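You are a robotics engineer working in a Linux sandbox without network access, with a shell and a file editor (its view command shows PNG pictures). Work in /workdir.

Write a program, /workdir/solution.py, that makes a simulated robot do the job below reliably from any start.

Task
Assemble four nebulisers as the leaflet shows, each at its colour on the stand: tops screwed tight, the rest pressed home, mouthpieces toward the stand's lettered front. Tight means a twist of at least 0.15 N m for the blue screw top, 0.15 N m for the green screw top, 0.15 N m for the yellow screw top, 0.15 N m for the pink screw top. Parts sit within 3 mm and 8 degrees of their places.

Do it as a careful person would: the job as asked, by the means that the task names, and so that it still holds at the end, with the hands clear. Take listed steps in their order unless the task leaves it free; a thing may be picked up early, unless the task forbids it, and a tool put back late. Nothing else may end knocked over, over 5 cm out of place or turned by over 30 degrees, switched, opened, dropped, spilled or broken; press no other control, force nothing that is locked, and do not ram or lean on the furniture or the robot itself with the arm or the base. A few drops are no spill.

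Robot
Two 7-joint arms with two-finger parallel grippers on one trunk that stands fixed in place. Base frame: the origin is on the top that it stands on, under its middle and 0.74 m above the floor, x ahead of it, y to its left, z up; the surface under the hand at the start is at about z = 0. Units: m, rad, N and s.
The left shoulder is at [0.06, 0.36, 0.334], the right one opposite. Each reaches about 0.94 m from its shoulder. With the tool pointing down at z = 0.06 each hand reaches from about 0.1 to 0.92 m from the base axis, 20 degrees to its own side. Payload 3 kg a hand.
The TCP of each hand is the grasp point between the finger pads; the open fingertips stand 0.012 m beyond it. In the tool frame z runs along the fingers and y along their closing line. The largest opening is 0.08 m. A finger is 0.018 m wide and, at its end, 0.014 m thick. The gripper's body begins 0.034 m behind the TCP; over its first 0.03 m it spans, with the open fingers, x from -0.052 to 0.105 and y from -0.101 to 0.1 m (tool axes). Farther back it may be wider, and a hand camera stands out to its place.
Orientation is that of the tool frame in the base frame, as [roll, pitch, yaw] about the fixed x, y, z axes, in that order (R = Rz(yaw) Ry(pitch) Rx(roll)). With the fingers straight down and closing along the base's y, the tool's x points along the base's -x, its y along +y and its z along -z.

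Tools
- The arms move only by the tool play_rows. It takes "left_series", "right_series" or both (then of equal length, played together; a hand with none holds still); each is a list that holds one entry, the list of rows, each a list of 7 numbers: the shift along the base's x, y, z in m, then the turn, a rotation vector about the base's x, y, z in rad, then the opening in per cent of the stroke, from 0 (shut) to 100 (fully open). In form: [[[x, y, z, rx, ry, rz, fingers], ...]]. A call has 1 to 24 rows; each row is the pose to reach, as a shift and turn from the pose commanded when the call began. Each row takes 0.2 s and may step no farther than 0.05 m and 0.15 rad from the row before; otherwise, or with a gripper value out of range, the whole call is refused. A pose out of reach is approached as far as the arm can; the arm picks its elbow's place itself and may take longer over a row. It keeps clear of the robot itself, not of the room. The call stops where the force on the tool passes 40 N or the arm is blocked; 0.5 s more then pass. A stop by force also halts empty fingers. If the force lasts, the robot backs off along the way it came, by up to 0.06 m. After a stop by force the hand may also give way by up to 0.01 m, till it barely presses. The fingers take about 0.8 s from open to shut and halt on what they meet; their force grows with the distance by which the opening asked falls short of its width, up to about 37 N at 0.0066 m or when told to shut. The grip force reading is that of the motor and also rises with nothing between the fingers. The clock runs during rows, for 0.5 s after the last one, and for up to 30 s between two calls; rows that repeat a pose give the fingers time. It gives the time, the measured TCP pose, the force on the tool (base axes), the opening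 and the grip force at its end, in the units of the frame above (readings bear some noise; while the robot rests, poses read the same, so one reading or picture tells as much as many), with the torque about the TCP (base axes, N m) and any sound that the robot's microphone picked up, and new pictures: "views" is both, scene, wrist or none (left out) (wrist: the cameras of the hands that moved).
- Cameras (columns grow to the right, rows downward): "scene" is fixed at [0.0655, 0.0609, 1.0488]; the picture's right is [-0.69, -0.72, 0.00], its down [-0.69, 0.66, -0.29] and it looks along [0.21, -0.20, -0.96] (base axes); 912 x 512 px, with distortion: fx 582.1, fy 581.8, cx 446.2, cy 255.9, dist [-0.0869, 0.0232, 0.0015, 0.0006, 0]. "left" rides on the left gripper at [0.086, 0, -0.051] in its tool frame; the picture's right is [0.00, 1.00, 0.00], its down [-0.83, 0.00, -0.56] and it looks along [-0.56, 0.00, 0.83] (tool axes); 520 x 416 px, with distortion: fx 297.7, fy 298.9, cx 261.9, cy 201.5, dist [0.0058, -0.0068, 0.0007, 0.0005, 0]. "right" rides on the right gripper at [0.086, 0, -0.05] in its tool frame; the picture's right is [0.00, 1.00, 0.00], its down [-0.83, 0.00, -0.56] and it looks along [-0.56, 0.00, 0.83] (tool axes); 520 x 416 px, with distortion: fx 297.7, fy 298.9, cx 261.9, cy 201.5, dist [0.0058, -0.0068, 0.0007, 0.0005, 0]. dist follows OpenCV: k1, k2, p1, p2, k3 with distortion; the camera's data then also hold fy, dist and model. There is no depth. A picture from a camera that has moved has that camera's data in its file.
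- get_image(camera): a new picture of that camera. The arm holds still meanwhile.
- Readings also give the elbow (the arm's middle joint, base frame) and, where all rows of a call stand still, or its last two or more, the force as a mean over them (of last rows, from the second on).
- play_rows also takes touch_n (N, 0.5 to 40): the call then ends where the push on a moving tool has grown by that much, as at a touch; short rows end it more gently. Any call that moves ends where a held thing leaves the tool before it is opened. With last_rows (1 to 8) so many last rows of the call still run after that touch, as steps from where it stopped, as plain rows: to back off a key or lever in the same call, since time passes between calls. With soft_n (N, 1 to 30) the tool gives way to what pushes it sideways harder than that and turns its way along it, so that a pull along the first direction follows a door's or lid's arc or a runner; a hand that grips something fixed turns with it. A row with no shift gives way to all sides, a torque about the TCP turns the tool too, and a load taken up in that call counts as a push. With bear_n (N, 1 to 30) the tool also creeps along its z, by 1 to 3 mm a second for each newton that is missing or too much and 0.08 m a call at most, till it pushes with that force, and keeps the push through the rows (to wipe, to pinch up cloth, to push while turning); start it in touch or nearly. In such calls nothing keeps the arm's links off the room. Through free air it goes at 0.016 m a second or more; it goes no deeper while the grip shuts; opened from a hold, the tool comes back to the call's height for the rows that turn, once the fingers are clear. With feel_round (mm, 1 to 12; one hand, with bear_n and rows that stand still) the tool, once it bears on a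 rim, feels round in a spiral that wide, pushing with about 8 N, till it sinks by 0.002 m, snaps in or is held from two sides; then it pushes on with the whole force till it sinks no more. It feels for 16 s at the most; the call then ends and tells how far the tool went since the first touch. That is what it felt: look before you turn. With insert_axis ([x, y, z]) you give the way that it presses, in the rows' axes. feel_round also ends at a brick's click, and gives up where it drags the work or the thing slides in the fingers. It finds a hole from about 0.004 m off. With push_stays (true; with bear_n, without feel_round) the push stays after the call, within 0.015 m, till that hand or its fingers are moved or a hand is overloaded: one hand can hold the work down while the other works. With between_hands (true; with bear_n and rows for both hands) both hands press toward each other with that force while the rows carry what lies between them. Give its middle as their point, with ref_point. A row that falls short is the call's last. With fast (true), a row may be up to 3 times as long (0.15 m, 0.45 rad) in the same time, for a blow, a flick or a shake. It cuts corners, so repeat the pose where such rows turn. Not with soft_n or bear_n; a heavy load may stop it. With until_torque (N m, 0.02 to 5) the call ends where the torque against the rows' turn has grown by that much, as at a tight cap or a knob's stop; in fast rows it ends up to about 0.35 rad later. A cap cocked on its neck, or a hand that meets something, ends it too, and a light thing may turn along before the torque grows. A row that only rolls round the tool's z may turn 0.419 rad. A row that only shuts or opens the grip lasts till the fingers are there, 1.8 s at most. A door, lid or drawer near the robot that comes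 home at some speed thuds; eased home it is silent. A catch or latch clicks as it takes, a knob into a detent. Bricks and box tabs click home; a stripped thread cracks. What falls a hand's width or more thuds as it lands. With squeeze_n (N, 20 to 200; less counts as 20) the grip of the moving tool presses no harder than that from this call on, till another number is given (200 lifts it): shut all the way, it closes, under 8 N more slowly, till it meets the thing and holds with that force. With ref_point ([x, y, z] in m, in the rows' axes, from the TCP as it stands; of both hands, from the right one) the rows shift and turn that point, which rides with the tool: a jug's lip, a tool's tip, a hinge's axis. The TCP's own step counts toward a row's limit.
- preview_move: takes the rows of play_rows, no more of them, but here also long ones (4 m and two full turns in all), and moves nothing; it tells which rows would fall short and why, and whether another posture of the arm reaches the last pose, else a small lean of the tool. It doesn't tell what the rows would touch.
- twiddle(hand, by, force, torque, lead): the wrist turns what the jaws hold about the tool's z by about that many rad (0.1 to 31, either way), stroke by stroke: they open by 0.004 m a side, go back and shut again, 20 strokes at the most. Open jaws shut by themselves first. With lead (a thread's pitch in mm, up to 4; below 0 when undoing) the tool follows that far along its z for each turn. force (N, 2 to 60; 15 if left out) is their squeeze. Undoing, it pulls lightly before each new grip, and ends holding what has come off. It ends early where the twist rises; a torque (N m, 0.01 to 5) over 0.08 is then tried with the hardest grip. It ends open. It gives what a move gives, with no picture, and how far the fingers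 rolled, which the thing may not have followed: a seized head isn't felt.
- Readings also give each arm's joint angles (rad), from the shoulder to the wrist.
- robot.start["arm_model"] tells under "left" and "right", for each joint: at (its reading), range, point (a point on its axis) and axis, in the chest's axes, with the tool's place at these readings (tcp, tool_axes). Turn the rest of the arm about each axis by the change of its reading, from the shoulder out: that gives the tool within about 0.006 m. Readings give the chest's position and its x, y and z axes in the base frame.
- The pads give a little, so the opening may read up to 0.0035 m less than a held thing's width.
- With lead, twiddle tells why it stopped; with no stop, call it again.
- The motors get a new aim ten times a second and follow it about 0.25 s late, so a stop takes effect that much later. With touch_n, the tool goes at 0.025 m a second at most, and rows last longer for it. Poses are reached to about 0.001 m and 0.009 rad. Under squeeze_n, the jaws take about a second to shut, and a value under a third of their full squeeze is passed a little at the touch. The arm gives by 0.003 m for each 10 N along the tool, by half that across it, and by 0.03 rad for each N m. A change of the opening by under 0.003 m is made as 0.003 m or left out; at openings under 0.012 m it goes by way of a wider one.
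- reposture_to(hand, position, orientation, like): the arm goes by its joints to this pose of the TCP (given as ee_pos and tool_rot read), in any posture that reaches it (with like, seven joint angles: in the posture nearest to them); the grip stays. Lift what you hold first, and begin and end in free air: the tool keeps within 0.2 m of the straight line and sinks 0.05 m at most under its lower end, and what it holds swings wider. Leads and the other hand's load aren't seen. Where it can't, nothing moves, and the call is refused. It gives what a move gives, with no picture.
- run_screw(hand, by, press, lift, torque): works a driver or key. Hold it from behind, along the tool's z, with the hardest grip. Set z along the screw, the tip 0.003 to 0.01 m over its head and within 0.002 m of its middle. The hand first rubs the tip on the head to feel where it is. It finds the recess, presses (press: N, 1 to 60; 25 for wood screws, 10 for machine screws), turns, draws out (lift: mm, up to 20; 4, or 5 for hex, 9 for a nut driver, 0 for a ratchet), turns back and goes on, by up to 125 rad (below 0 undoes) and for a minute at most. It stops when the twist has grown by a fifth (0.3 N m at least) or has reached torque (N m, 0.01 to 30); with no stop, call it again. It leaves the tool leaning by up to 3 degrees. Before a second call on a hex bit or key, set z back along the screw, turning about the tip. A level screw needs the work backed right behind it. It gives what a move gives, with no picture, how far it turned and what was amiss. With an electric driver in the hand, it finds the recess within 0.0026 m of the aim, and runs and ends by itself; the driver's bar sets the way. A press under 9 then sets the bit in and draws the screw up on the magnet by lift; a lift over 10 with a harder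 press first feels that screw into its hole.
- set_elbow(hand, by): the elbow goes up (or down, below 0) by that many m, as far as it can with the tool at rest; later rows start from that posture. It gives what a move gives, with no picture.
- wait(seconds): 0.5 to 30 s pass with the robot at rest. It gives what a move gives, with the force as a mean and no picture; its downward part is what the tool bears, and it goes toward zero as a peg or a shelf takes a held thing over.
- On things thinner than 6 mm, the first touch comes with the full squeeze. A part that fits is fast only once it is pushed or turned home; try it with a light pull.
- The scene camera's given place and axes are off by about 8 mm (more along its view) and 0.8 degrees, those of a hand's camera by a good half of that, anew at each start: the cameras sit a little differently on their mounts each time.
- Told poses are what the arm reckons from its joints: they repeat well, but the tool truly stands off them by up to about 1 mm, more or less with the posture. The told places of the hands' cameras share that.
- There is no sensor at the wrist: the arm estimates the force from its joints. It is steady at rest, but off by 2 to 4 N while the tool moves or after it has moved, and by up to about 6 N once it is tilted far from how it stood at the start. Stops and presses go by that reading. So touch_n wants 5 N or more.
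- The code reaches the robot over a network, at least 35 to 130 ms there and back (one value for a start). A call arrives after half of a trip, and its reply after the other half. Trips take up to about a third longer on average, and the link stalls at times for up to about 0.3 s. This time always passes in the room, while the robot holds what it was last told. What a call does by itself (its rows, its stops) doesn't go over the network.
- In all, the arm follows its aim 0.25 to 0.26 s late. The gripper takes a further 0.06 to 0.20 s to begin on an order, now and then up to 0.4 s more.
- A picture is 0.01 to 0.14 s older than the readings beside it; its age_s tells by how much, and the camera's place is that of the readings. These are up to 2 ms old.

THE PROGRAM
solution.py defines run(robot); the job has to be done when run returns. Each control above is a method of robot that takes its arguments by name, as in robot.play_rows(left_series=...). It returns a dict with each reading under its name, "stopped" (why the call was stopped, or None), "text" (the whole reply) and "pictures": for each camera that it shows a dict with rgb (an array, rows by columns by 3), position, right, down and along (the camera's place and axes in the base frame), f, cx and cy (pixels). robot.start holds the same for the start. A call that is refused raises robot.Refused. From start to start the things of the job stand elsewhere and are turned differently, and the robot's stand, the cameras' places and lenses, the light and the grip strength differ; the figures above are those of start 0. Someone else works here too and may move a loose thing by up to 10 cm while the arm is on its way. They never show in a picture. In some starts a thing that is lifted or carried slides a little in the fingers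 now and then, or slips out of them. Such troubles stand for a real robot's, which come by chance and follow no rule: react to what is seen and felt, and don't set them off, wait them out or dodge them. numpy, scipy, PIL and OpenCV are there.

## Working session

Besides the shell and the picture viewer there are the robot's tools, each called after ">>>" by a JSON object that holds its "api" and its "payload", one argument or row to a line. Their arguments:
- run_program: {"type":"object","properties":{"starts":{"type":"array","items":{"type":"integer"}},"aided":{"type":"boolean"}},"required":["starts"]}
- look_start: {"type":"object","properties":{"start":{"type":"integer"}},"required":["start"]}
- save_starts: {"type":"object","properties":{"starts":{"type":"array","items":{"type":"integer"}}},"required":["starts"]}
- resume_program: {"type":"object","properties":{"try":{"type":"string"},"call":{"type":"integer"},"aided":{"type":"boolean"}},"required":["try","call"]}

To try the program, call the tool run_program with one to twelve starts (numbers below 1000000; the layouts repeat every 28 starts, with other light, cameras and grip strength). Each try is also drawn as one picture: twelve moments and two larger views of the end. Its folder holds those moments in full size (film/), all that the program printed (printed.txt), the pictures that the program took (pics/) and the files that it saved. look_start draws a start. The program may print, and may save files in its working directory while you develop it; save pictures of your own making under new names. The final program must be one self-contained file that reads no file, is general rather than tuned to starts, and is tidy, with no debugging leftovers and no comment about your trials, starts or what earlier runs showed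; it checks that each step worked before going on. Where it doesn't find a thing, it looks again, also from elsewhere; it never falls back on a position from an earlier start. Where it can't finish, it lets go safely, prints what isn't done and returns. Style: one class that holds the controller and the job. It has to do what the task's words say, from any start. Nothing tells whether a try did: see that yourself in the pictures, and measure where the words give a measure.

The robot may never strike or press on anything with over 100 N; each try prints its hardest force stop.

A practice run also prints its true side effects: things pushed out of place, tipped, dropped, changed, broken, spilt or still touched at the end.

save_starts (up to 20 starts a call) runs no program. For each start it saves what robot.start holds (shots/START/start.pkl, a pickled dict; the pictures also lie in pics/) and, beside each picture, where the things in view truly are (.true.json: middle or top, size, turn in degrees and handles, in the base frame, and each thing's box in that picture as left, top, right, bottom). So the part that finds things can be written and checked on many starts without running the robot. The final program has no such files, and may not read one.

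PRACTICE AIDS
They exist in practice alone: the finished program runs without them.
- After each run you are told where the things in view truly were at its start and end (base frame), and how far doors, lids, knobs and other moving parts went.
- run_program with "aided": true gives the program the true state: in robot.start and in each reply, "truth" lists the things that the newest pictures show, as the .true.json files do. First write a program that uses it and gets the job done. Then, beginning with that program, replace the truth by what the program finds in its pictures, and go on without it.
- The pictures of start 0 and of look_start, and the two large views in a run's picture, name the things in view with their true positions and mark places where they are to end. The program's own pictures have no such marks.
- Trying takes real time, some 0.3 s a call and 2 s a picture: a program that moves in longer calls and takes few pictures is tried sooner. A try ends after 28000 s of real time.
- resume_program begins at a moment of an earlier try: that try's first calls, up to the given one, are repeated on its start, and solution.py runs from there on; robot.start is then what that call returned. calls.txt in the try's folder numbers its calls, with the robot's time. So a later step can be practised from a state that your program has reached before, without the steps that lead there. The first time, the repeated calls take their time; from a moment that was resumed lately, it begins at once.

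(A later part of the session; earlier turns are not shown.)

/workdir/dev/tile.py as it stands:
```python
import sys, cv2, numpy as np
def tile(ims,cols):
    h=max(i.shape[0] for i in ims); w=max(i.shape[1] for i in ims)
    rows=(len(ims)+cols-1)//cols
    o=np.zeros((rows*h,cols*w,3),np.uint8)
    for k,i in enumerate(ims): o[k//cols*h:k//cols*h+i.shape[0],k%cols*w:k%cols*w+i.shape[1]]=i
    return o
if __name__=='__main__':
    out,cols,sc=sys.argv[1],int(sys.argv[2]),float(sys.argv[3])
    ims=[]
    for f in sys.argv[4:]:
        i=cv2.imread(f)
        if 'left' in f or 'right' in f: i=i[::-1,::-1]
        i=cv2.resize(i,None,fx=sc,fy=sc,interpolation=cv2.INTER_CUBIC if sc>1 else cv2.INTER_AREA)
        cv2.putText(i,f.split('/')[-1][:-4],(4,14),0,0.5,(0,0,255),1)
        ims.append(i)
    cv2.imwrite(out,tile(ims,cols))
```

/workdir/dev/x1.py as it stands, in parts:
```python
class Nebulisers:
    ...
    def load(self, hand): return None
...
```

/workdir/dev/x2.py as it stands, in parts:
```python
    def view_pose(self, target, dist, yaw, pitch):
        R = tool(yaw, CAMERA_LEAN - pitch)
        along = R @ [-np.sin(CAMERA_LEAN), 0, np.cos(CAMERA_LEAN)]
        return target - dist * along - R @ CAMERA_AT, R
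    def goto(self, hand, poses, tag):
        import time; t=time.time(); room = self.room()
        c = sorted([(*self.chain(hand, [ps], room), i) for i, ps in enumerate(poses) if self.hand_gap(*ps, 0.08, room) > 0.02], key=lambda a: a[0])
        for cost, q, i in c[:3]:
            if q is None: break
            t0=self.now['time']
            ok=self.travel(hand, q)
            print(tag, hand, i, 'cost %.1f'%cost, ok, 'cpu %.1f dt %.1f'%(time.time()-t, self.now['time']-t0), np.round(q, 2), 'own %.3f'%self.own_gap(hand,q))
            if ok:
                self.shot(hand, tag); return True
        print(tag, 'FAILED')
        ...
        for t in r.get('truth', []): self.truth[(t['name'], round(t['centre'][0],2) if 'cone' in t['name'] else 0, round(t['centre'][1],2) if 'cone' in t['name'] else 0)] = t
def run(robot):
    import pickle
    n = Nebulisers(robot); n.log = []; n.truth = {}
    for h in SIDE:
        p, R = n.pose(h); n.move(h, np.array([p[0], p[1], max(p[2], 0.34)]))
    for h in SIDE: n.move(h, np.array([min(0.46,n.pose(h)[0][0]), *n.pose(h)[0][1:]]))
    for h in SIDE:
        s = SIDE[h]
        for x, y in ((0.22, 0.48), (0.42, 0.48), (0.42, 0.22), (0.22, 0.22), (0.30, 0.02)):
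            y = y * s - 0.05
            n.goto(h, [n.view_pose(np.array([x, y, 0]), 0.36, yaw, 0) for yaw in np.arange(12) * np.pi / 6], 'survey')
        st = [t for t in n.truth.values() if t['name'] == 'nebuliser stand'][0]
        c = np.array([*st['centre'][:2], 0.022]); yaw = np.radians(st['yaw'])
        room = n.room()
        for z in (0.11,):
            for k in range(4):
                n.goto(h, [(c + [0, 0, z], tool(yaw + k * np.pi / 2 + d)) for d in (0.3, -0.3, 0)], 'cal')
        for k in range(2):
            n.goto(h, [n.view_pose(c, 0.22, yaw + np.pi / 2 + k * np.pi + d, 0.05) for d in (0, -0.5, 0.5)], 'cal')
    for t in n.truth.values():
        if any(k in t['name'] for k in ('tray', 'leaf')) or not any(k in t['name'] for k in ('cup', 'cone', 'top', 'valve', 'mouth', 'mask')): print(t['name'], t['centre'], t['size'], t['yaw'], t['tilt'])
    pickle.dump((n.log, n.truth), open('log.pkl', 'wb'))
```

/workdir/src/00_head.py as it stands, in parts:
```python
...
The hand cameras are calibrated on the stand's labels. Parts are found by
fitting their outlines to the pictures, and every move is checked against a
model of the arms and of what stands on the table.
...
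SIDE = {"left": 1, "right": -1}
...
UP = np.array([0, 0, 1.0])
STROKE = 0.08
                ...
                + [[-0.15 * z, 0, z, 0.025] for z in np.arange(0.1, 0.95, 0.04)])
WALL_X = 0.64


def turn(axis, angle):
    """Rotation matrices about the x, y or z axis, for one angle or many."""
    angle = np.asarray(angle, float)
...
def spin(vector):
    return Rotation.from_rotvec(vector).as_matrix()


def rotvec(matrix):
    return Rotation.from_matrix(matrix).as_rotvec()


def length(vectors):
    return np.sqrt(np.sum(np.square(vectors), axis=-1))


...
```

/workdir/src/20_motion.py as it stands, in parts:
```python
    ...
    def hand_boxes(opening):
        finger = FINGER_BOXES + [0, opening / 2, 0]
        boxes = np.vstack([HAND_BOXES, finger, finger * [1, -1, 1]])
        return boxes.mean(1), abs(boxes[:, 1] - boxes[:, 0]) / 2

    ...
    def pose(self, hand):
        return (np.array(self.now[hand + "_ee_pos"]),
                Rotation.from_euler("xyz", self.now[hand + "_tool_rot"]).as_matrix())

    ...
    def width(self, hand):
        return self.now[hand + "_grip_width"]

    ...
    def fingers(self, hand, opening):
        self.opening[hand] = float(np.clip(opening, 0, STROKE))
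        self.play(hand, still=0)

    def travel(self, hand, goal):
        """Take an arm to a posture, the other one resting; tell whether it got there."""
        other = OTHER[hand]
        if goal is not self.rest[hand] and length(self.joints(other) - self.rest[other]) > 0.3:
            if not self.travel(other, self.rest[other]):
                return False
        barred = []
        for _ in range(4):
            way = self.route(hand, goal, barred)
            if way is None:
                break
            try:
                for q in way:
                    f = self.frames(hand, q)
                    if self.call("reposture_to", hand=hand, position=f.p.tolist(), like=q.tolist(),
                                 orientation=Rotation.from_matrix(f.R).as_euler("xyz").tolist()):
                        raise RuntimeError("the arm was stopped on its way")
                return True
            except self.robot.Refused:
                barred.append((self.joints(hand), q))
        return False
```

View /workdir/dev/a.png

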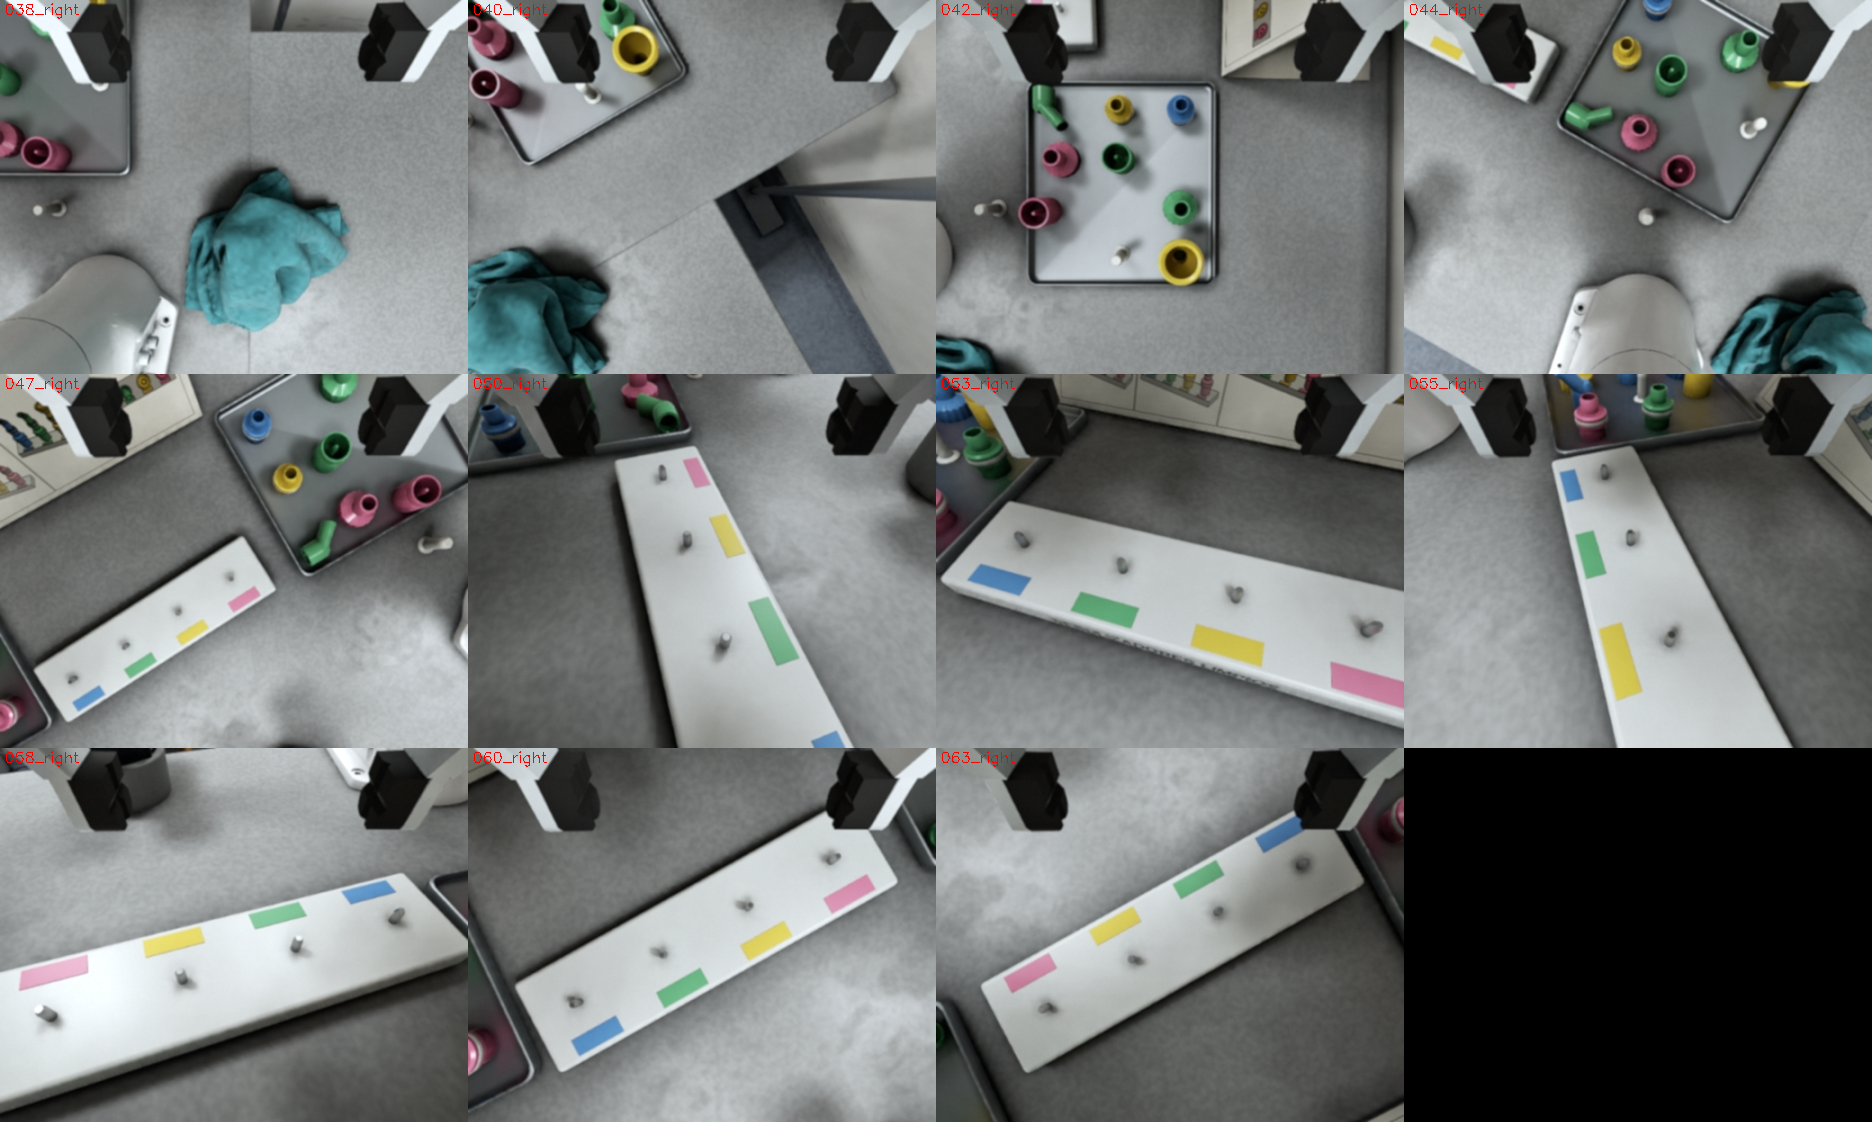

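```bash
cd /workdir && cat > src/05_things.py <<'E'


# ---- The things ----
HUES = {"blue": 214, "green": 131, "yellow": 47, "pink": 343}
COLOURS = tuple(HUES)
TRAY_FLOOR = 0.004
SLAB_TOP = 0.022
PEG_TOP = 0.0345
PEGS = {colour: np.array([0.075 * (i - 1.5), 0, 0]) for i, colour in enumerate(COLOURS)}
CIRCLE = turn("z", np.arange(32) * np.pi / 16)[:, :, 0]


def lathe(*profile):
    """A convex piece turned from (height, radius) pairs in millimetres."""
    return np.vstack([radius * CIRCLE + height * UP for height, radius in profile]) / 1000


def label(colour):
    corners = np.array([[-1, -1, 0], [1, -1, 0], [1, 1, 0], [-1, 1, 0]])
    return PEGS[colour] + [0, -0.03, 0] + corners * [0.01975, 0.0069, 0]


SPOUT = lathe((0, 13), (28, 13)) * [1, 0.66, 1] @ turn("x", 0.785).T + 0.025 * UP
# Each part as convex pieces, with its foot at the origin and its axis along z.
SHAPES = {
    "cup": [lathe((0, 18), (30, 18), (41, 17.5))],
    "cone": [lathe((0, 11), (2.5, 11)), lathe((2.5, 6.5), (36, 6.5), (38, 5))],
    "top": [lathe((0, 22.5), (14, 22.5), (21, 10)), lathe((21, 10), (40, 10))],
    "valve": [lathe((0, 15), (13, 15)), lathe((13, 17), (24, 17), (26, 9)), lathe((26, 9), (39, 9))],
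    "mouthpiece": [lathe((0, 13), (26, 13)), SPOUT],
    "mask": [lathe((0, 13), (18, 13)), lathe((18, 13), (39, 24)), lathe((39, 24), (42, 26), (46.5, 24))],
    "stand": [label(colour) for colour in COLOURS]}
E
cat > src/30_fit.py <<'E'

    # ---- Pictures ----

    def look(self, hand):
        """Take a picture with a hand's camera and split it into one signal for each colour."""
        picture = self.robot.get_image(camera=hand)["pictures"][hand]
        rgb = np.asarray(picture["rgb"], np.float32)
        dull = rgb[::4, ::4].reshape(-1, 3)
        dull = dull[(np.ptp(dull, axis=1) < 0.25 * dull.max(1)) & (dull.min(1) > 35) & (dull.max(1) < 245)]
        if len(dull) > 500:
            self.casts[hand].append(np.median(dull / dull.mean(1, keepdims=True), axis=0))
        rgb = cv2.GaussianBlur(rgb / np.median(self.casts[hand], axis=0).astype(np.float32), (0, 0), 0.7)
        red, green, blue = cv2.split(rgb)
        chroma = (red - (green + blue) / 2 + 0.866j * (green - blue)).astype(np.complex64)
        signals, masks = {"white": rgb.mean(2)}, {}
        for colour, hue in HUES.items():
            own = chroma * np.complex64(np.exp(-1j * np.radians(hue)))
            signals[colour] = np.maximum(0, own.real - 0.9 * abs(own.imag))
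            masks[colour] = (own.real > 0.14 * rgb.max(2) + 4) & (abs(own.imag) < 0.4 * own.real)
        p, R = self.pose(hand)
        left, _, right = np.linalg.svd(np.stack([picture[axis] for axis in ("right", "down", "along")], 1))
        return Record(hand=hand, p=p, R=R, opening=self.width(hand), signals=signals, masks=masks,
                      tint=chroma / (rgb.max(2) + 15), at=np.array(picture["position"]), axes=left @ right,
                      focus=np.array([picture["f"], picture.get("fy", picture["f"])]),
                      middle=np.array([picture["cx"], picture["cy"]]), dist=picture.get("dist", np.zeros(5)),
                      offset=np.zeros(3))

    def eye(self, view):
        """The calibrated place and axes of the camera that took a view."""
        lens = self.lens[view.hand]
        return view.at + view.offset + view.axes @ lens[:3], view.axes @ spin(lens[3:6])

    def project(self, view, points):
        """Pixels (column, row) of points; those behind the camera land far outside."""
        at, axes = self.eye(view)
        lens = self.lens[view.hand]
        seen = (points - at) @ axes
        x, y = np.moveaxis(np.clip(seen[..., :2] / np.maximum(seen[..., 2:], 1e-4), -2, 2), -1, 0)
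        k1, k2, p1, p2 = view.dist[:4]
        square = x * x + y * y
        gain = 1 + k1 * square + k2 * square ** 2 + 2 * (p1 * y + p2 * x)
        bent = np.stack([x * gain + p2 * square, y * gain + p1 * square], -1)
        return bent * view.focus * (1 + lens[6]) + view.middle + lens[7:9]

    def in_sight(self, view, points, pixels, border=3):
        """Which points lie in the picture and aren't behind the fingers."""
        size = view.signals["white"].shape[::-1]
        clear = ((pixels > border) & (pixels < np.subtract(size, border + 1))).all(-1)
        low = clear & (pixels[:, 1] > 0.62 * size[1])
        start = (self.eye(view)[0] - view.p) @ view.R
        ray = (points[low] - view.p) @ view.R - start
        middle, half = self.hand_boxes(view.opening + 0.0005)
        sides = (np.stack([middle - half, middle + half])[:, None, -6:] - start) / (ray[:, None] + 1e-12)
        enter, leave = sides.min(0).max(-1), sides.max(0).min(-1)
        clear[low] = ~((enter < leave) & (enter < 0.99)).any(-1)
        return clear

    @staticmethod
    def sample(image, pixels):
        return ndimage.map_coordinates(image, [pixels[..., 1], pixels[..., 0]], order=1, mode="nearest")

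    # ---- Fitting outlines ----

    def hulls(self, view, thing):
        """For each convex piece of a thing, the corners of its outline in space and in the picture."""
        found = []
        for piece in SHAPES[thing.kind]:
            points = piece @ thing.R.T + thing.p
            pixels = self.project(view, points)
            corners = cv2.convexHull(pixels.astype(np.float32), returnPoints=False)[:, 0]
            found.append((points[corners], pixels[corners]))
        return found

    @staticmethod
    def beyond(pixels, hull):
        """How far pixels lie outside a convex outline; negative inside."""
        side = np.roll(hull, -1, 0) - hull
        normal = side[:, ::-1] * [1, -1] / (length(side)[:, None] + 1e-9)
        return (pixels @ normal.T - (hull * normal).sum(1)).max(1)

    def covers(self, view, thing, others):
        """Outlines of the things that hide a thing or merge with it."""
        at = self.eye(view)[0]
        toward = (thing.p - at) / length(thing.p - at)
        found = []
        for other in others:
            way = other.p + 0.02 * other.R[:, 2] - at
            in_line = thing.kind == "stand" or length(np.cross(way, toward)) < 0.09
            nearer = thing.kind == "stand" or length(way) < length(thing.p + 0.02 * thing.R[:, 2] - at)
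            if other is not thing and in_line and way @ toward > 0 and (nearer or other.colour == thing.colour):
                found += [hull for _, hull in self.hulls(view, other) if len(hull) > 2]
        return found

    def outline(self, view, thing, covers=()):
        """Visible points along a thing's outline: places, pixels, outward normals and piece numbers."""
        hulls = self.hulls(view, thing)
        found = []
        for i, (points, pixels) in enumerate(hulls):
            side = np.roll(pixels, -1, 0) - pixels
            ends = np.cumsum(length(side))
            if len(pixels) < 3 or ends[-1] < 12:
                continue
            along = np.arange(1, ends[-1], max(2, ends[-1] / 120))
            k = np.searchsorted(ends, along)
            share = 1 - (ends[k] - along) / length(side[k])
            places = points[k] + share[:, None] * (points[(k + 1) % len(points)] - points[k])
            spots = self.project(view, places)
            normals = side[k, ::-1] * [1, -1] / length(side[k])[:, None]
            keep = self.in_sight(view, places, spots)
            for hull in [hull for j, (_, hull) in enumerate(hulls) if j != i and len(hull) > 2] + list(covers):
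                keep &= self.beyond(spots + 2 * normals, hull) > 0.5
            found.append(np.column_stack([places, spots, normals, np.full(len(k), i)])[keep])
        found = np.vstack(found) if found else np.zeros((0, 8))
        return found[:, :3], found[:, 3:5], found[:, 5:7], found[:, 7].astype(int)

    def edges(self, view, thing, spots, normals, pieces, reach):
        """How far out along each normal the thing's edge lies, and whether there is one."""
        steps = np.arange(-reach - 2, reach + 2.01, 0.5)
        lines = spots[:, None] + normals[:, None] * steps[:, None]
        values = np.zeros(lines.shape[:2])
        for i, colour in enumerate(COLOURS if thing.kind == "stand" else [thing.colour]):
            chosen = pieces == i if thing.kind == "stand" else slice(None)
            values[chosen] = self.sample(view.signals[colour], lines[chosen])
        inner, outer = values[:, :-4], values[:, 4:]
        if thing.colour == "white":
            drop = np.maximum(inner - outer, 0.6 * (outer - inner))
        else:
            drop = (inner - outer) * np.clip(1.3 - 1.3 * outer / (inner + 1), 0.1, 1) ** (reach > 2.5)
        peaks = (drop[:, 1:-1] >= drop[:, :-2]) & (drop[:, 1:-1] > drop[:, 2:])
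        steps = steps[2:-2]
        liking = np.sqrt(np.maximum(drop[:, 1:-1], 0)) * peaks / (1 + (steps[1:-1] / (reach + 1)) ** 2)
        best = liking.argmax(1) + 1
        strength = drop[np.arange(len(drop)), best]
        weight = np.maximum(0, drop - 0.6 * strength[:, None]) * (abs(steps - steps[best][:, None]) < 1.6)
        return (weight @ steps) / (weight.sum(1) + 1e-9), (liking.max(1, initial=0) > 0) & (strength > 4)

    def fit(self, views, thing, play, reach=0.004, others=(), axes=np.eye(3), lens=False):
        """A copy of a thing moved onto its edges in the views, with the share of them that agree.

        play is how far it may shift and turn about the axes; reach is how far off it may be.
        With lens, the camera's calibration is adjusted as well.
        """
        fitted = Record(**vars(thing))
        covers = [self.covers(view, thing, others) for view in views]
        hand = views[0].hand
        slack = np.concatenate([play, LENS_PLAY if lens else [1e-9] * 9 + [0.3], [OFFSET_PLAY if lens else 1e-9] * 3 * len(views)]) + 1e-9
        state = np.zeros(len(slack))
        if lens:
            state[6:16] = self.lens[hand]
        shares = (1, 0.6, 0.3, 0.1, 0, 0) + (0, 0, 0) * lens
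        for share in shares:
            slopes, misses, weights, agreed = [], [], [], []
            for i, view in enumerate(views):
                places, spots, normals, pieces = self.outline(view, fitted, covers[i])
                at, camera = self.eye(view)
                seen = (places - at) @ camera
                span = float(np.clip(np.round(share * reach * view.focus[0] / length(fitted.p - at)), 2, 24))
                miss, found = self.edges(view, fitted, spots, normals, pieces, span)
                miss = miss - self.lens[view.hand][9] - (0 if lens else state[15])
                flat = normals * view.focus / seen[:, 2:]
                pull = np.column_stack([flat, -(flat * seen[:, :2]).sum(1) / seen[:, 2]])
                push = pull @ camera.T
                slope = np.zeros((len(miss), len(slack)))
                slope[:, :16] = np.column_stack([
                    push @ axes, np.cross(places - fitted.p, push) @ axes, -pull, np.cross(pull, seen),
                    (normals * (spots - view.middle)).sum(1), normals, np.ones(len(miss))])
                slope[:, 16 + 3 * i:19 + 3 * i] = -push
                slopes.append(slope * slack)
                misses.append(miss)
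                weights.append(found / (1 + (miss / (0.35 * span)) ** 2) ** 2)
                agreed.append(found & (abs(miss) < 1))
            slopes, misses, weights = np.vstack(slopes), np.concatenate(misses), np.concatenate(weights)
            step = slack * np.linalg.solve(slopes.T * weights @ slopes + np.eye(len(slack)),
                                           slopes.T @ (weights * misses) - state / slack)
            state += step
            fitted.p, fitted.R = fitted.p + axes @ step[:3], spin(axes @ step[3:6]) @ fitted.R
            if lens:
                self.lens[hand] = state[6:16].copy()
                for view, offset in zip(views, state[16:].reshape(-1, 3)):
                    view.offset = offset.copy()
        fitted.seen = sum(map(len, agreed))
        fitted.score = sum(map(np.sum, agreed)) / (fitted.seen + 5)
        fitted.bias = state[15]
        return fitted
E
cat >> src/00_head.py <<'E'
E
python - <<'E'
import re
s=open('/workdir/src/00_head.py').read()
s=s.replace('WALL_X = 0.64\n','''WALL_X = 0.64
# How far a camera may be off: its place, its turn, focal length, middle, and the bias of edges in pixels.
LENS_PLAY = [0.005] * 3 + [0.01] * 3 + [0.01, 2.5, 2.5, 0.5]
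OFFSET_PLAY = 0.0004
''')
open('/workdir/src/00_head.py','w').write(s)
E
cat > dev/off.py <<'E'
"""offline harness"""
import pickle, sys, glob, time, os
sys.path.insert(0,'/workdir/dev')
from tile import tile
def source():
    parts=sorted(glob.glob('/workdir/src/*.py'))
    s=''
    for f in parts:
        if os.path.basename(f).startswith('20_') and not os.path.exists('/workdir/src/10_init.py'):
            s+='''
class Nebulisers:
    def __init__(self, robot):
        self.robot, self.now, self.sounds, self.held = robot, robot.start, "", None
        self.limits = {h: np.array(robot.start["arm_model"][h]["range"]).T for h in SIDE}
        self.opening = {h: STROKE for h in SIDE}
        self.rest = {h: np.array([-0.9, -0.35, 0, 2.5, 0, 1.0, -0.8]) for h in SIDE}
        self.casts = {h: [np.ones(3)] for h in SIDE}
        self.lens = {h: np.zeros(10) for h in SIDE}
        self.parts=[]; self.stand=None; self.fixtures=np.zeros((0,4))
'''
        s+=open(f).read()
    return s
open('/workdir/dev/_all.py','w').write(source())
exec(compile(source(),'/workdir/dev/_all.py','exec'))
np.set_printoptions(precision=2,suppress=True,linewidth=200)
class Fake:
    def __init__(s,start=1): s.start=pickle.load(open(f'/workdir/shots/{start}/start.pkl','rb'))
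    def get_image(s,camera): return s.r
def mkview(n,hand,r):
    n.robot.r=r; n.now={**n.now,**r}; v=n.look(hand); v.rgb=r['pictures'][hand]['rgb']; return v
def draw(n,v,things,crop=None,sc=3,half=40,others=()):
    im=cv2.resize(np.ascontiguousarray(v.rgb[:,:,::-1]),None,fx=sc,fy=sc,interpolation=cv2.INTER_CUBIC)
    for t in things:
        _,sp,_,_=n.outline(v,t,n.covers(v,t,others))
        for u in (sp+.5)*sc-.5: cv2.circle(im,(int(round(u[0])),int(round(u[1]))),0 if sc<3 else 1,(0,0,255) if t.colour!='pink' else (0,255,255),-1)
    if crop is not None:
        c=n.project(v,crop)*sc
        im=cv2.getRectSubPix(im,(2*half*sc,2*half*sc),(float(round(c[0]))+.5,float(round(c[1]))+.5))
    return np.ascontiguousarray(im[::-1,::-1])
E
cat > dev/v1.py <<'E'
exec(open('/workdir/dev/off.py').read())
for S in (0,1,7,10,20,21):
    log,truth=pickle.load(open(f'runs/018_start{S}/log.pkl','rb'))
    n=Nebulisers(Fake(S))
    V=[(tag,mkview(n,h,r)) for tag,h,r in log]
    st=[t for t in truth.values() if t['name']=='nebuliser stand'][0]
    R=turn('z',np.radians(st['yaw']))
    s0=Record(kind='stand',colour=None,p=np.array([*st['centre'][:2],0.022])+R@[0,0.0025,0],R=R)
    for h in SIDE:
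        t=time.time()
        vs=[v for tag,v in V if v.hand==h]
        s=n.fit(vs,s0,[0.01,0.01,0.0005,0.001,0.001,0.05],reach=0.012,lens=True)
        s=n.fit(vs,s,[0.01,0.01,0.0005,0.001,0.001,0.05],reach=0.002,lens=True)
        L=n.lens[h]
        print(S,h,'%.2f'%s.score,(s.p-s0.p)@R*1000,'%.2f'%np.degrees(rotvec(s.R@R.T))[2],'cam',L[:3]*1000,np.degrees(L[3:6]),'%.2f'%(L[6]*100),L[7:],'off',np.std([v.offset for v in vs],0)*1000,'%.1fs'%(time.time()-t))
    pickle.dump(n.lens,open(f'dev/lens{S}.pkl','wb'))
E
python dev/v1.py
```

```text
0 left 0.99 [-0.47 -0.07  0.65] 0.27 cam [0.88 3.31 9.59] [-0.18  0.01 -0.27] 0.46 [ 0.16  0.17 -0.03] off [0.13 0.32 0.08] 0.3s
0 right 0.99 [ 0.17 -0.33  0.87] 0.49 cam [-1.6  -2.03 10.69] [ 0.3   0.47 -0.33] 0.25 [-0.27 -0.18 -0.11] off [0.33 0.35 0.14] 0.3s
1 left 0.98 [ 0.18 -0.01  0.74] 0.27 cam [0.98 0.23 6.96] [-0.47  0.03  0.1 ] -0.41 [-0.49 -1.25 -0.18] off [0.3  0.23 0.18] 0.3s
1 right 0.99 [0.42 0.24 0.33] 0.29 cam [ 4.12 -3.94  8.12] [0.48 0.1  0.23] 0.18 [-0.81  0.14 -0.2 ] off [0.15 0.28 0.19] 0.3s
7 left 0.99 [0.53 0.41 0.81] -0.07 cam [-2.08 -3.01 -1.7 ] [-0.64  0.07  0.14] 0.11 [-0.51  0.3  -0.12] off [0.28 0.19 0.16] 0.3s
7 right 0.99 [ 0.49 -0.27  0.19] -0.16 cam [ 0.97 -3.99 -5.06] [ 0.08  0.25 -0.18] 0.45 [-0.58  0.47 -0.12] off [0.23 0.14 0.12] 0.3s
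10 left 0.98 [ 0.56 -0.61  0.43] -0.14 cam [ 0.35 -4.49 -2.42] [ 0.15 -0.36  0.24] -0.13 [-0.6  -1.38 -0.09] off [0.43 0.19 0.22] 0.3s
10 right 0.99 [ 0.38 -0.54  0.33] -0.03 cam [-4.7   1.49  3.2 ] [-0.09 -0.22 -0.16] 0.49 [-0.79  0.59 -0.16] off [0.05 0.28 0.14] 0.3s
20 left 0.99 [-0.26  0.11  0.46] 0.22 cam [ 0.42 -1.58  1.76] [-0.49  0.11  0.05] -0.22 [-0.46 -0.99 -0.18] off [0.22 0.25 0.14] 0.3s
20 right 0.99 [-0.11 -0.2   0.49] 0.50 cam [ 3.07 -2.57  6.9 ] [ 0.26 -0.26 -0.46] 0.36 [-0.48  0.55 -0.29] off [0.12 0.15 0.15] 0.3s
21 left 0.99 [-0.39 -0.46  0.54] 0.27 cam [ 3.17 -3.17  6.41] [ 0.11 -0.57 -0.18] -0.07 [-0.45 -1.21 -0.08] off [0.32 0.18 0.16] 0.3s
21 right 1.00 [ 0.62 -0.71  0.15] 0.11 cam [-0.33  4.72 -0.28] [-0.16  0.05 -0.25] 0.58 [-0.37  0.15 -0.04] off [0.05 0.23 0.12] 0.3s
```

```bash
cd /workdir && sed -i 's/return PEGS\[colour\] + \[0, -0.03, 0\]/return PEGS[colour] + [0, -0.03, 0.0004]/' src/05_things.py && python dev/v1.py >/dev/null && cat > dev/v2.py <<'E'
exec(open('/workdir/dev/off.py').read())
KIND={'cup':'cup','cone':'cone','top':'top','chamber':'valve','mouthpiece':'mouthpiece','mask':'mask'}
def thing(t):
    w=t['name'].split(); k=KIND[w[-1]]; c='white' if k=='cone' else w[0]
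    R=turn('z',np.radians(t['yaw'])); p=np.array([*t['centre'][:2],t['foot_top_z'][0]])
    if k=='mouthpiece': p=p+R@[0,0.007,0]
    return Record(kind=k,colour=c,p=p,R=R)
if __name__=='__main__':
  import collections
  res=collections.defaultdict(list); ims=[]
  for S in (0,1,7,10,20,21):
    log,truth=pickle.load(open(f'runs/018_start{S}/log.pkl','rb'))
    n=Nebulisers(Fake(S)); n.lens=pickle.load(open(f'dev/lens{S}.pkl','rb'))
    V=[mkview(n,h,r) for tag,h,r in log]
    T=[thing(t) for t in truth.values() if t['name'].split()[-1] in KIND and t['tilt']<5]
    for t in T:
        vs=[v for v in V if n.in_sight(v,t.p[None],n.project(v,t.p[None]),15)[0] and length(v.at-t.p)<0.5]
        f=n.fit(vs,t,[0.01,0.01,0.004,0,0,0.3*(t.kind=='mouthpiece')],others=T)
        res[t.kind].append([f.score,*((f.p-t.p)*1000),f.bias,len(vs)])
        vs.sort(key=lambda v:length(v.at-t.p))
        if length(vs[0].at-t.p)<0.26: ims.append((t.kind,length(vs[0].at-t.p),draw(n,vs[0],[f],f.p+0.022*UP,sc=4,half=36,others=T)))
  for k,r in res.items(): r=np.array(r); print(k,len(r),'mean',r.mean(0),'sd',r.std(0),'min',r.min(0)[0])
  ims.sort(key=lambda a:a[1]); o=[]
  for k in res: o+=([i[2] for i in ims if i[0]==k]+[np.zeros((9,9,3),np.uint8)]*6)[:6]
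  cv2.imwrite('dev/a.png',tile(o,6))
E
python dev/v2.py
```

```text
cone 24 mean [ 0.77 -0.16 -0.19 -1.24 -0.11  4.42] sd [0.07 0.66 0.7  0.9  0.1  2.2 ] min 0.6271929824561403
cup 19 mean [ 0.85  0.01 -0.42 -0.96 -0.25  5.32] sd [0.07 0.5  0.5  0.59 0.09 0.92] min 0.7064516129032258
top 19 mean [ 0.73  0.03 -0.36 -0.62 -0.45  4.74] sd [0.08 0.6  0.46 0.56 0.11 1.16] min 0.5980392156862745
valve 18 mean [ 0.64 -0.33 -0.12 -0.49 -0.19  6.22] sd [0.06 0.4  0.55 0.39 0.1  0.97] min 0.5371428571428571
mouthpiece 10 mean [ 0.5  -0.35 -0.2  -1.3  -0.34  6.8 ] sd [0.08 0.65 0.44 0.75 0.2  1.47] min 0.38405797101449274
mask 1 mean [ 0.74 -0.19 -0.   -0.84  0.41  3.  ] sd [0. 0. 0. 0. 0. 0.] min 0.7419354838709677
```

View /workdir/dev/a.png

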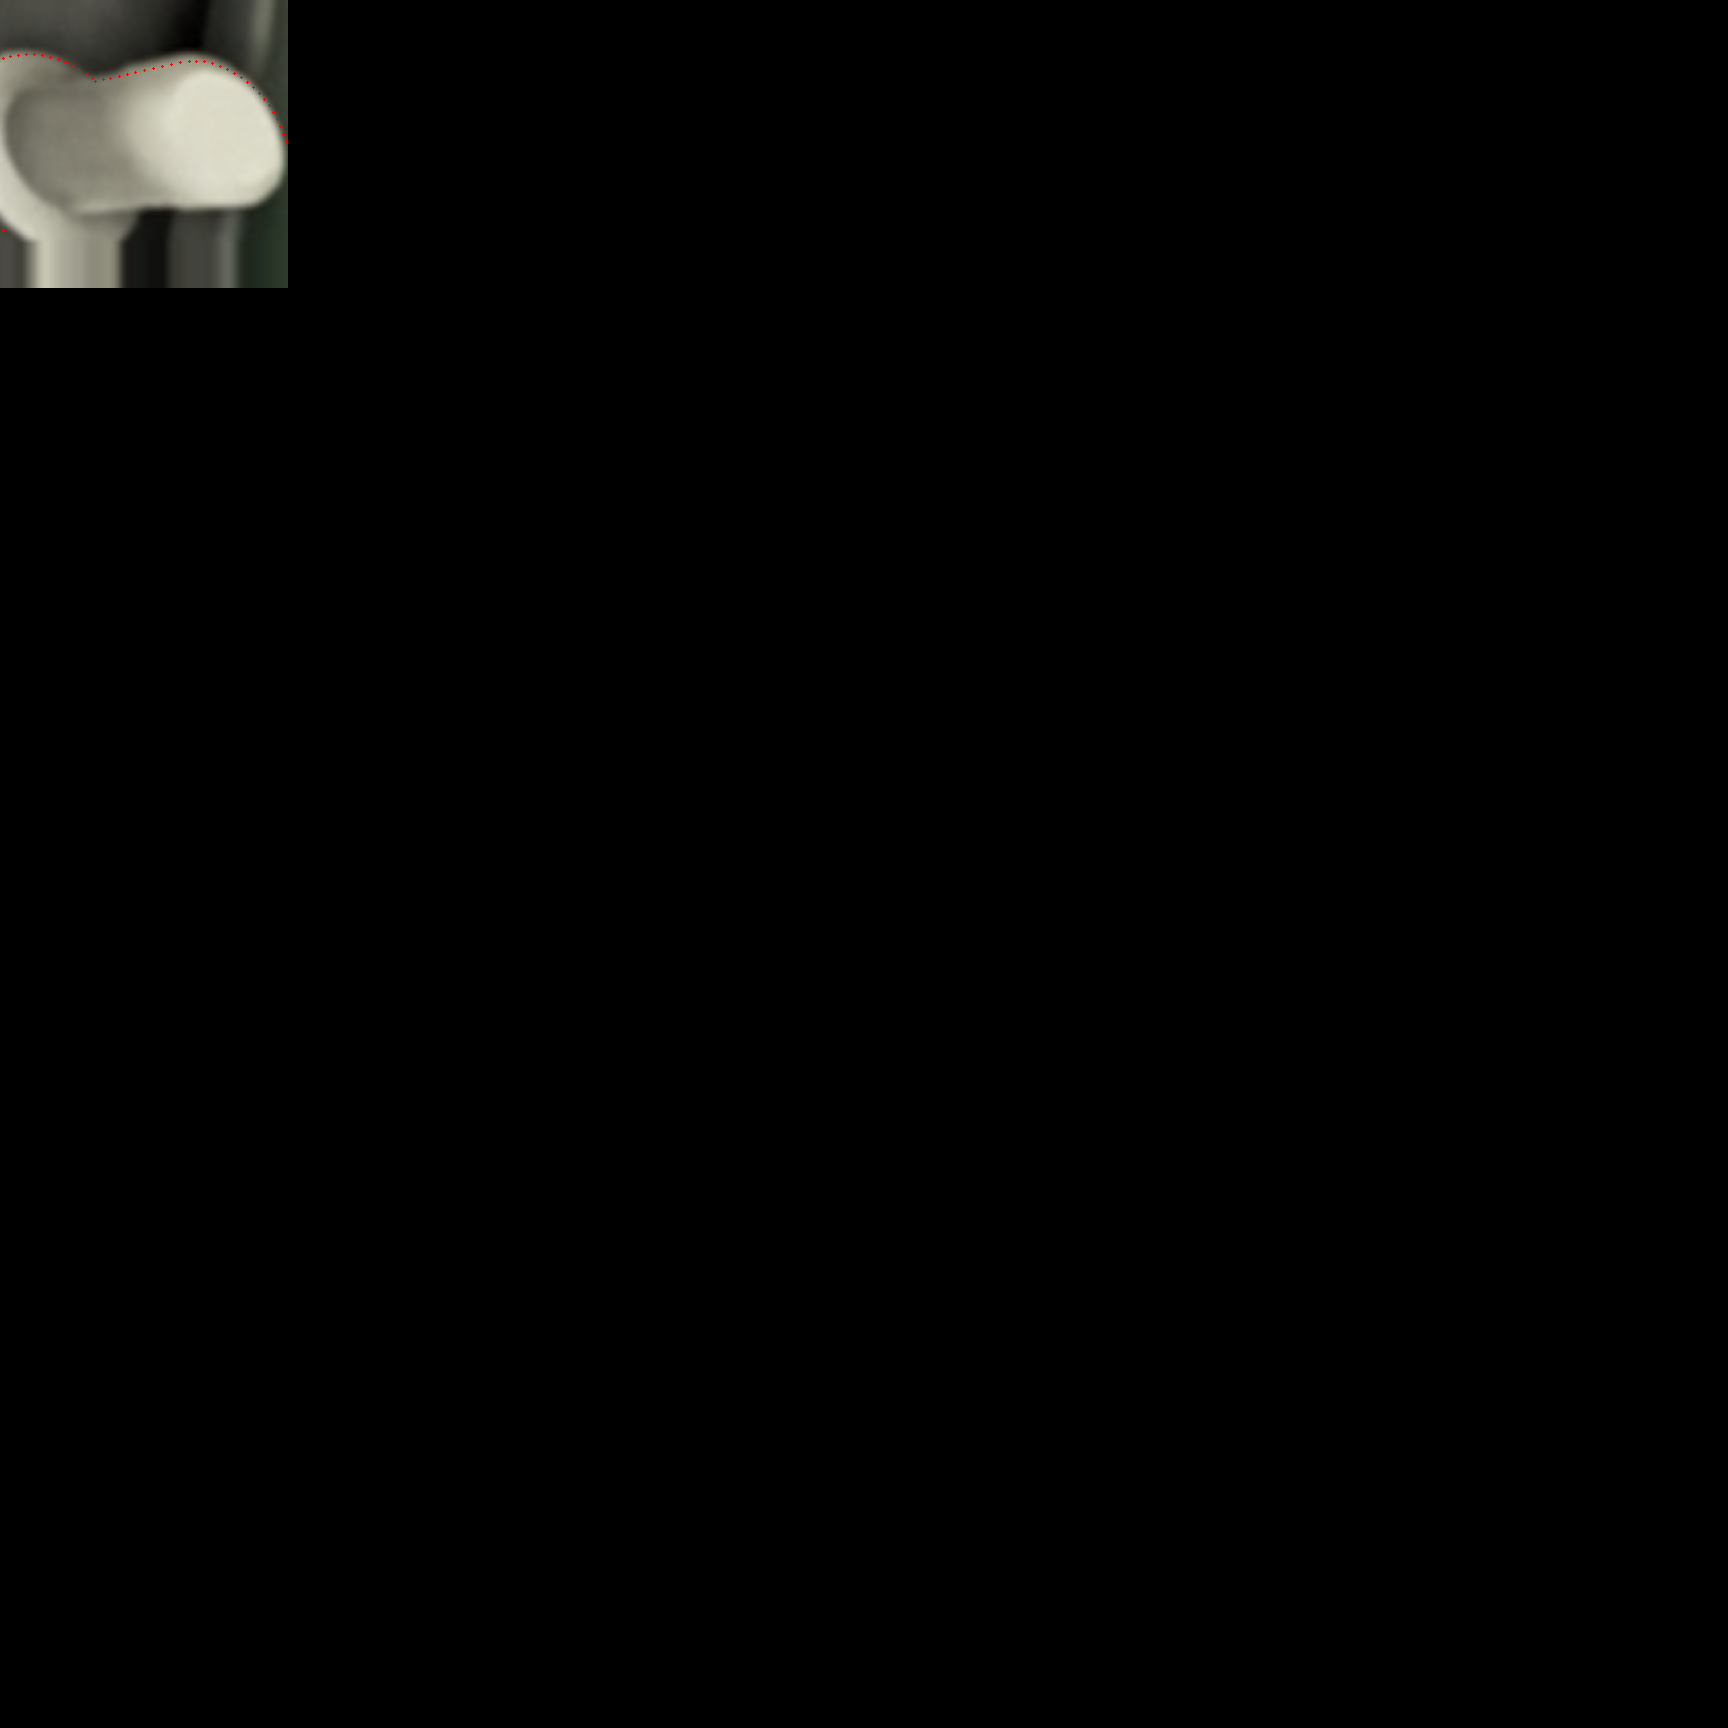

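```bash
cd /workdir && tail -3 runs/018_start1/calls.txt && python - <<'E'
s=open('/workdir/dev/x2.py').read()
s=s[:s.index('def run(robot)')]+'''def run(robot):
    import pickle
    n = Nebulisers(robot); n.log = []; n.truth = {}
    for h, name, x, y in (('right','mask',0.43,-0.355),('right','lying',0.268,-0.174),('left','mouthpiece',0.275,0.335),('left','top',0.28,0.395),('left','valve',0.355,0.275),('left','cup',0.43,0.335),('left','cone',0.28,0.455)):
        c = np.array([x, y, 0.025])
        for k in range(6 if name in ('lying','mouthpiece') else 4):
            m = 6 if name in ('lying','mouthpiece') else 4
            n.goto(h, [n.view_pose(c, d, k*2*np.pi/m + e, pitch) for d, pitch in (((0.17,0.85),(0.19,0.6)) if k%2 else ((0.17,0.55),(0.19,0.3))) for e in (0,0.3,-0.3)], name)
    pickle.dump((n.log, n.truth), open('log.pkl', 'wb'))
'''
s=s.replace("print(tag, hand, i,","0 and print(tag, hand, i,")
open('/workdir/dev/x3.py','w').write(s)
E
cat src/00_head.py dev/x1.py src/20_motion.py dev/x3.py > solution.py
```

```text
49 71.5 s get_image
50 74.4 s reposture_to
51 74.5 s get_image
```

>>> {"api": "resume_program", "payload": {
  "try": "018_start1",
  "call": 51,
  "aided": true
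}}

```text
start 1: the program ran to its end; ended at 256 s after 125 calls; force stops 0; side effects: none; picture: runs/019_start1/film.png
truly, at the start (base frame, m): nebuliser stand middle [0.277, 0.06, 0.017], turned -88.0 degrees; jet cone middle [0.193, -0.297, 0.019], turned -142.0 degrees; jet cone middle [0.28, 0.455, 0.023], turned -90.0 degrees; jet cone middle [0.355, -0.355, 0.023], turned -90.0 degrees; jet cone middle [0.355, 0.335, 0.023], turned -90.0 degrees; blue nebuliser cup middle [0.355, 0.395, 0.025], turned -90.0 degrees; blue screw top middle [0.43, 0.395, 0.024], turned -90.0 degrees; blue valve chamber middle [0.43, -0.175, 0.024], turned -90.0 degrees; blue mouthpiece middle [0.273, 0.335, 0.03], turned -90.0 degrees; green nebuliser cup middle [0.355, -0.235, 0.025], turned -90.0 degrees; green screw top middle [0.43, -0.295, 0.024], turned -90.0 degrees; green valve chamber middle [0.355, 0.275, 0.024], turned -90.0 degrees; green mouthpiece middle [0.268, -0.174, 0.017], turned 43.0 degrees; yellow nebuliser cup middle [0.43, 0.335, 0.025], turned -90.0 degrees; yellow screw top middle [0.28, 0.395, 0.024], turned -90.0 degrees; yellow valve chamber middle [0.355, -0.175, 0.024], turned -90.0 degrees
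truly, at the end (base frame, m): nebuliser stand middle [0.277, 0.06, 0.017], turned -88.0 degrees; jet cone middle [0.193, -0.297, 0.019], turned -142.0 degrees; jet cone middle [0.28, 0.455, 0.023], turned -90.0 degrees; jet cone middle [0.355, -0.355, 0.023], turned -90.0 degrees; jet cone middle [0.355, 0.335, 0.023], turned -90.0 degrees; blue nebuliser cup middle [0.355, 0.395, 0.025], turned -90.0 degrees; blue screw top middle [0.43, 0.395, 0.024], turned -90.0 degrees; blue valve chamber middle [0.43, -0.175, 0.024], turned -90.0 degrees; blue mouthpiece middle [0.273, 0.335, 0.03], turned -90.0 degrees; green nebuliser cup middle [0.355, -0.235, 0.025], turned -90.0 degrees; green screw top middle [0.43, -0.295, 0.024], turned -90.0 degrees; green valve chamber middle [0.355, 0.275, 0.024], turned -90.0 degrees; green mouthpiece middle [0.268, -0.174, 0.017], turned 43.0 degrees; yellow nebuliser cup middle [0.43, 0.335, 0.025], turned -90.0 degrees; yellow screw top middle [0.28, 0.395, 0.024], turned -90.0 degrees; yellow valve chamber middle [0.355, -0.175, 0.024], turned -90.0 degrees
mask FAILED
mouthpiece FAILED
mouthpiece FAILED
```

```bash
cd /workdir && cat > dev/v3.py <<'E'
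exec(open('/workdir/dev/off.py').read())
from scipy.optimize import least_squares
log,truth=pickle.load(open('runs/019_start1/log.pkl','rb'))
n=Nebulisers(Fake(1)); n.lens=pickle.load(open('dev/lens1.pkl','rb'))
for tag,h,r in pickle.load(open('runs/018_start1/log.pkl','rb'))[0]: mkview(n,h,r)
V=[(tag,mkview(n,h,r)) for tag,h,r in log]
I=np.eye(3)
T={'mask':Record(kind='mask',colour='yellow',p=np.array([.43,-.355,.004]),R=I),
 'top':Record(kind='top',colour='yellow',p=np.array([.28,.395,.004]),R=I),
 'valve':Record(kind='valve',colour='green',p=np.array([.355,.275,.004]),R=I),
 'cup':Record(kind='cup',colour='yellow',p=np.array([.43,.335,.004]),R=I),
 'cone':Record(kind='cone',colour='white',p=np.array([.28,.455,.004]),R=I),
 'mouthpiece':Record(kind='mouthpiece',colour='blue',p=np.array([.28,.335,.004]),R=turn('z',-np.pi/2))}
if __name__=='__main__':
  o=[]
  for k,t in T.items():
    vs=[v for tag,v in V if tag==k]
    f=n.fit(vs,t,[0.01,0.01,0.004,0,0,0.0])
    print(k,f.score,(f.p-t.p)*1000,f.bias)
    o+=([draw(n,v,[f],f.p+0.024*UP,sc=3,half=64) for v in vs]+[np.zeros((9,9,3),np.uint8)]*4)[:4]
  cv2.imwrite('dev/a.png',tile(o[:12],4)); cv2.imwrite('dev/b.png',tile(o[12:]+[draw(n,v,[],np.array([.268,-.174,.017]),sc=3,half=64) for tag,v in V if tag=='lying'][:4],4))
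E
python dev/v3.py
```

```text
mask 0.6785714285714286 [-0.23 -0.28 -0.37] 0.24703023447868305
top 0.5483870967741935 [-0.44 -0.61  1.75] -0.9166783246285839
valve 0.5207877461706784 [ 0.1  -0.23  0.76] -0.3249749762173605
cup 0.7510638297872341 [ 0.13 -0.57 -0.32] -0.592049642378499
cone 0.7115384615384616 [-0.15 -0.82  1.05] -0.23222977121025173
mouthpiece 0.34824902723735407 [-0.75 -0.01  0.22] -0.5525816511330254
```

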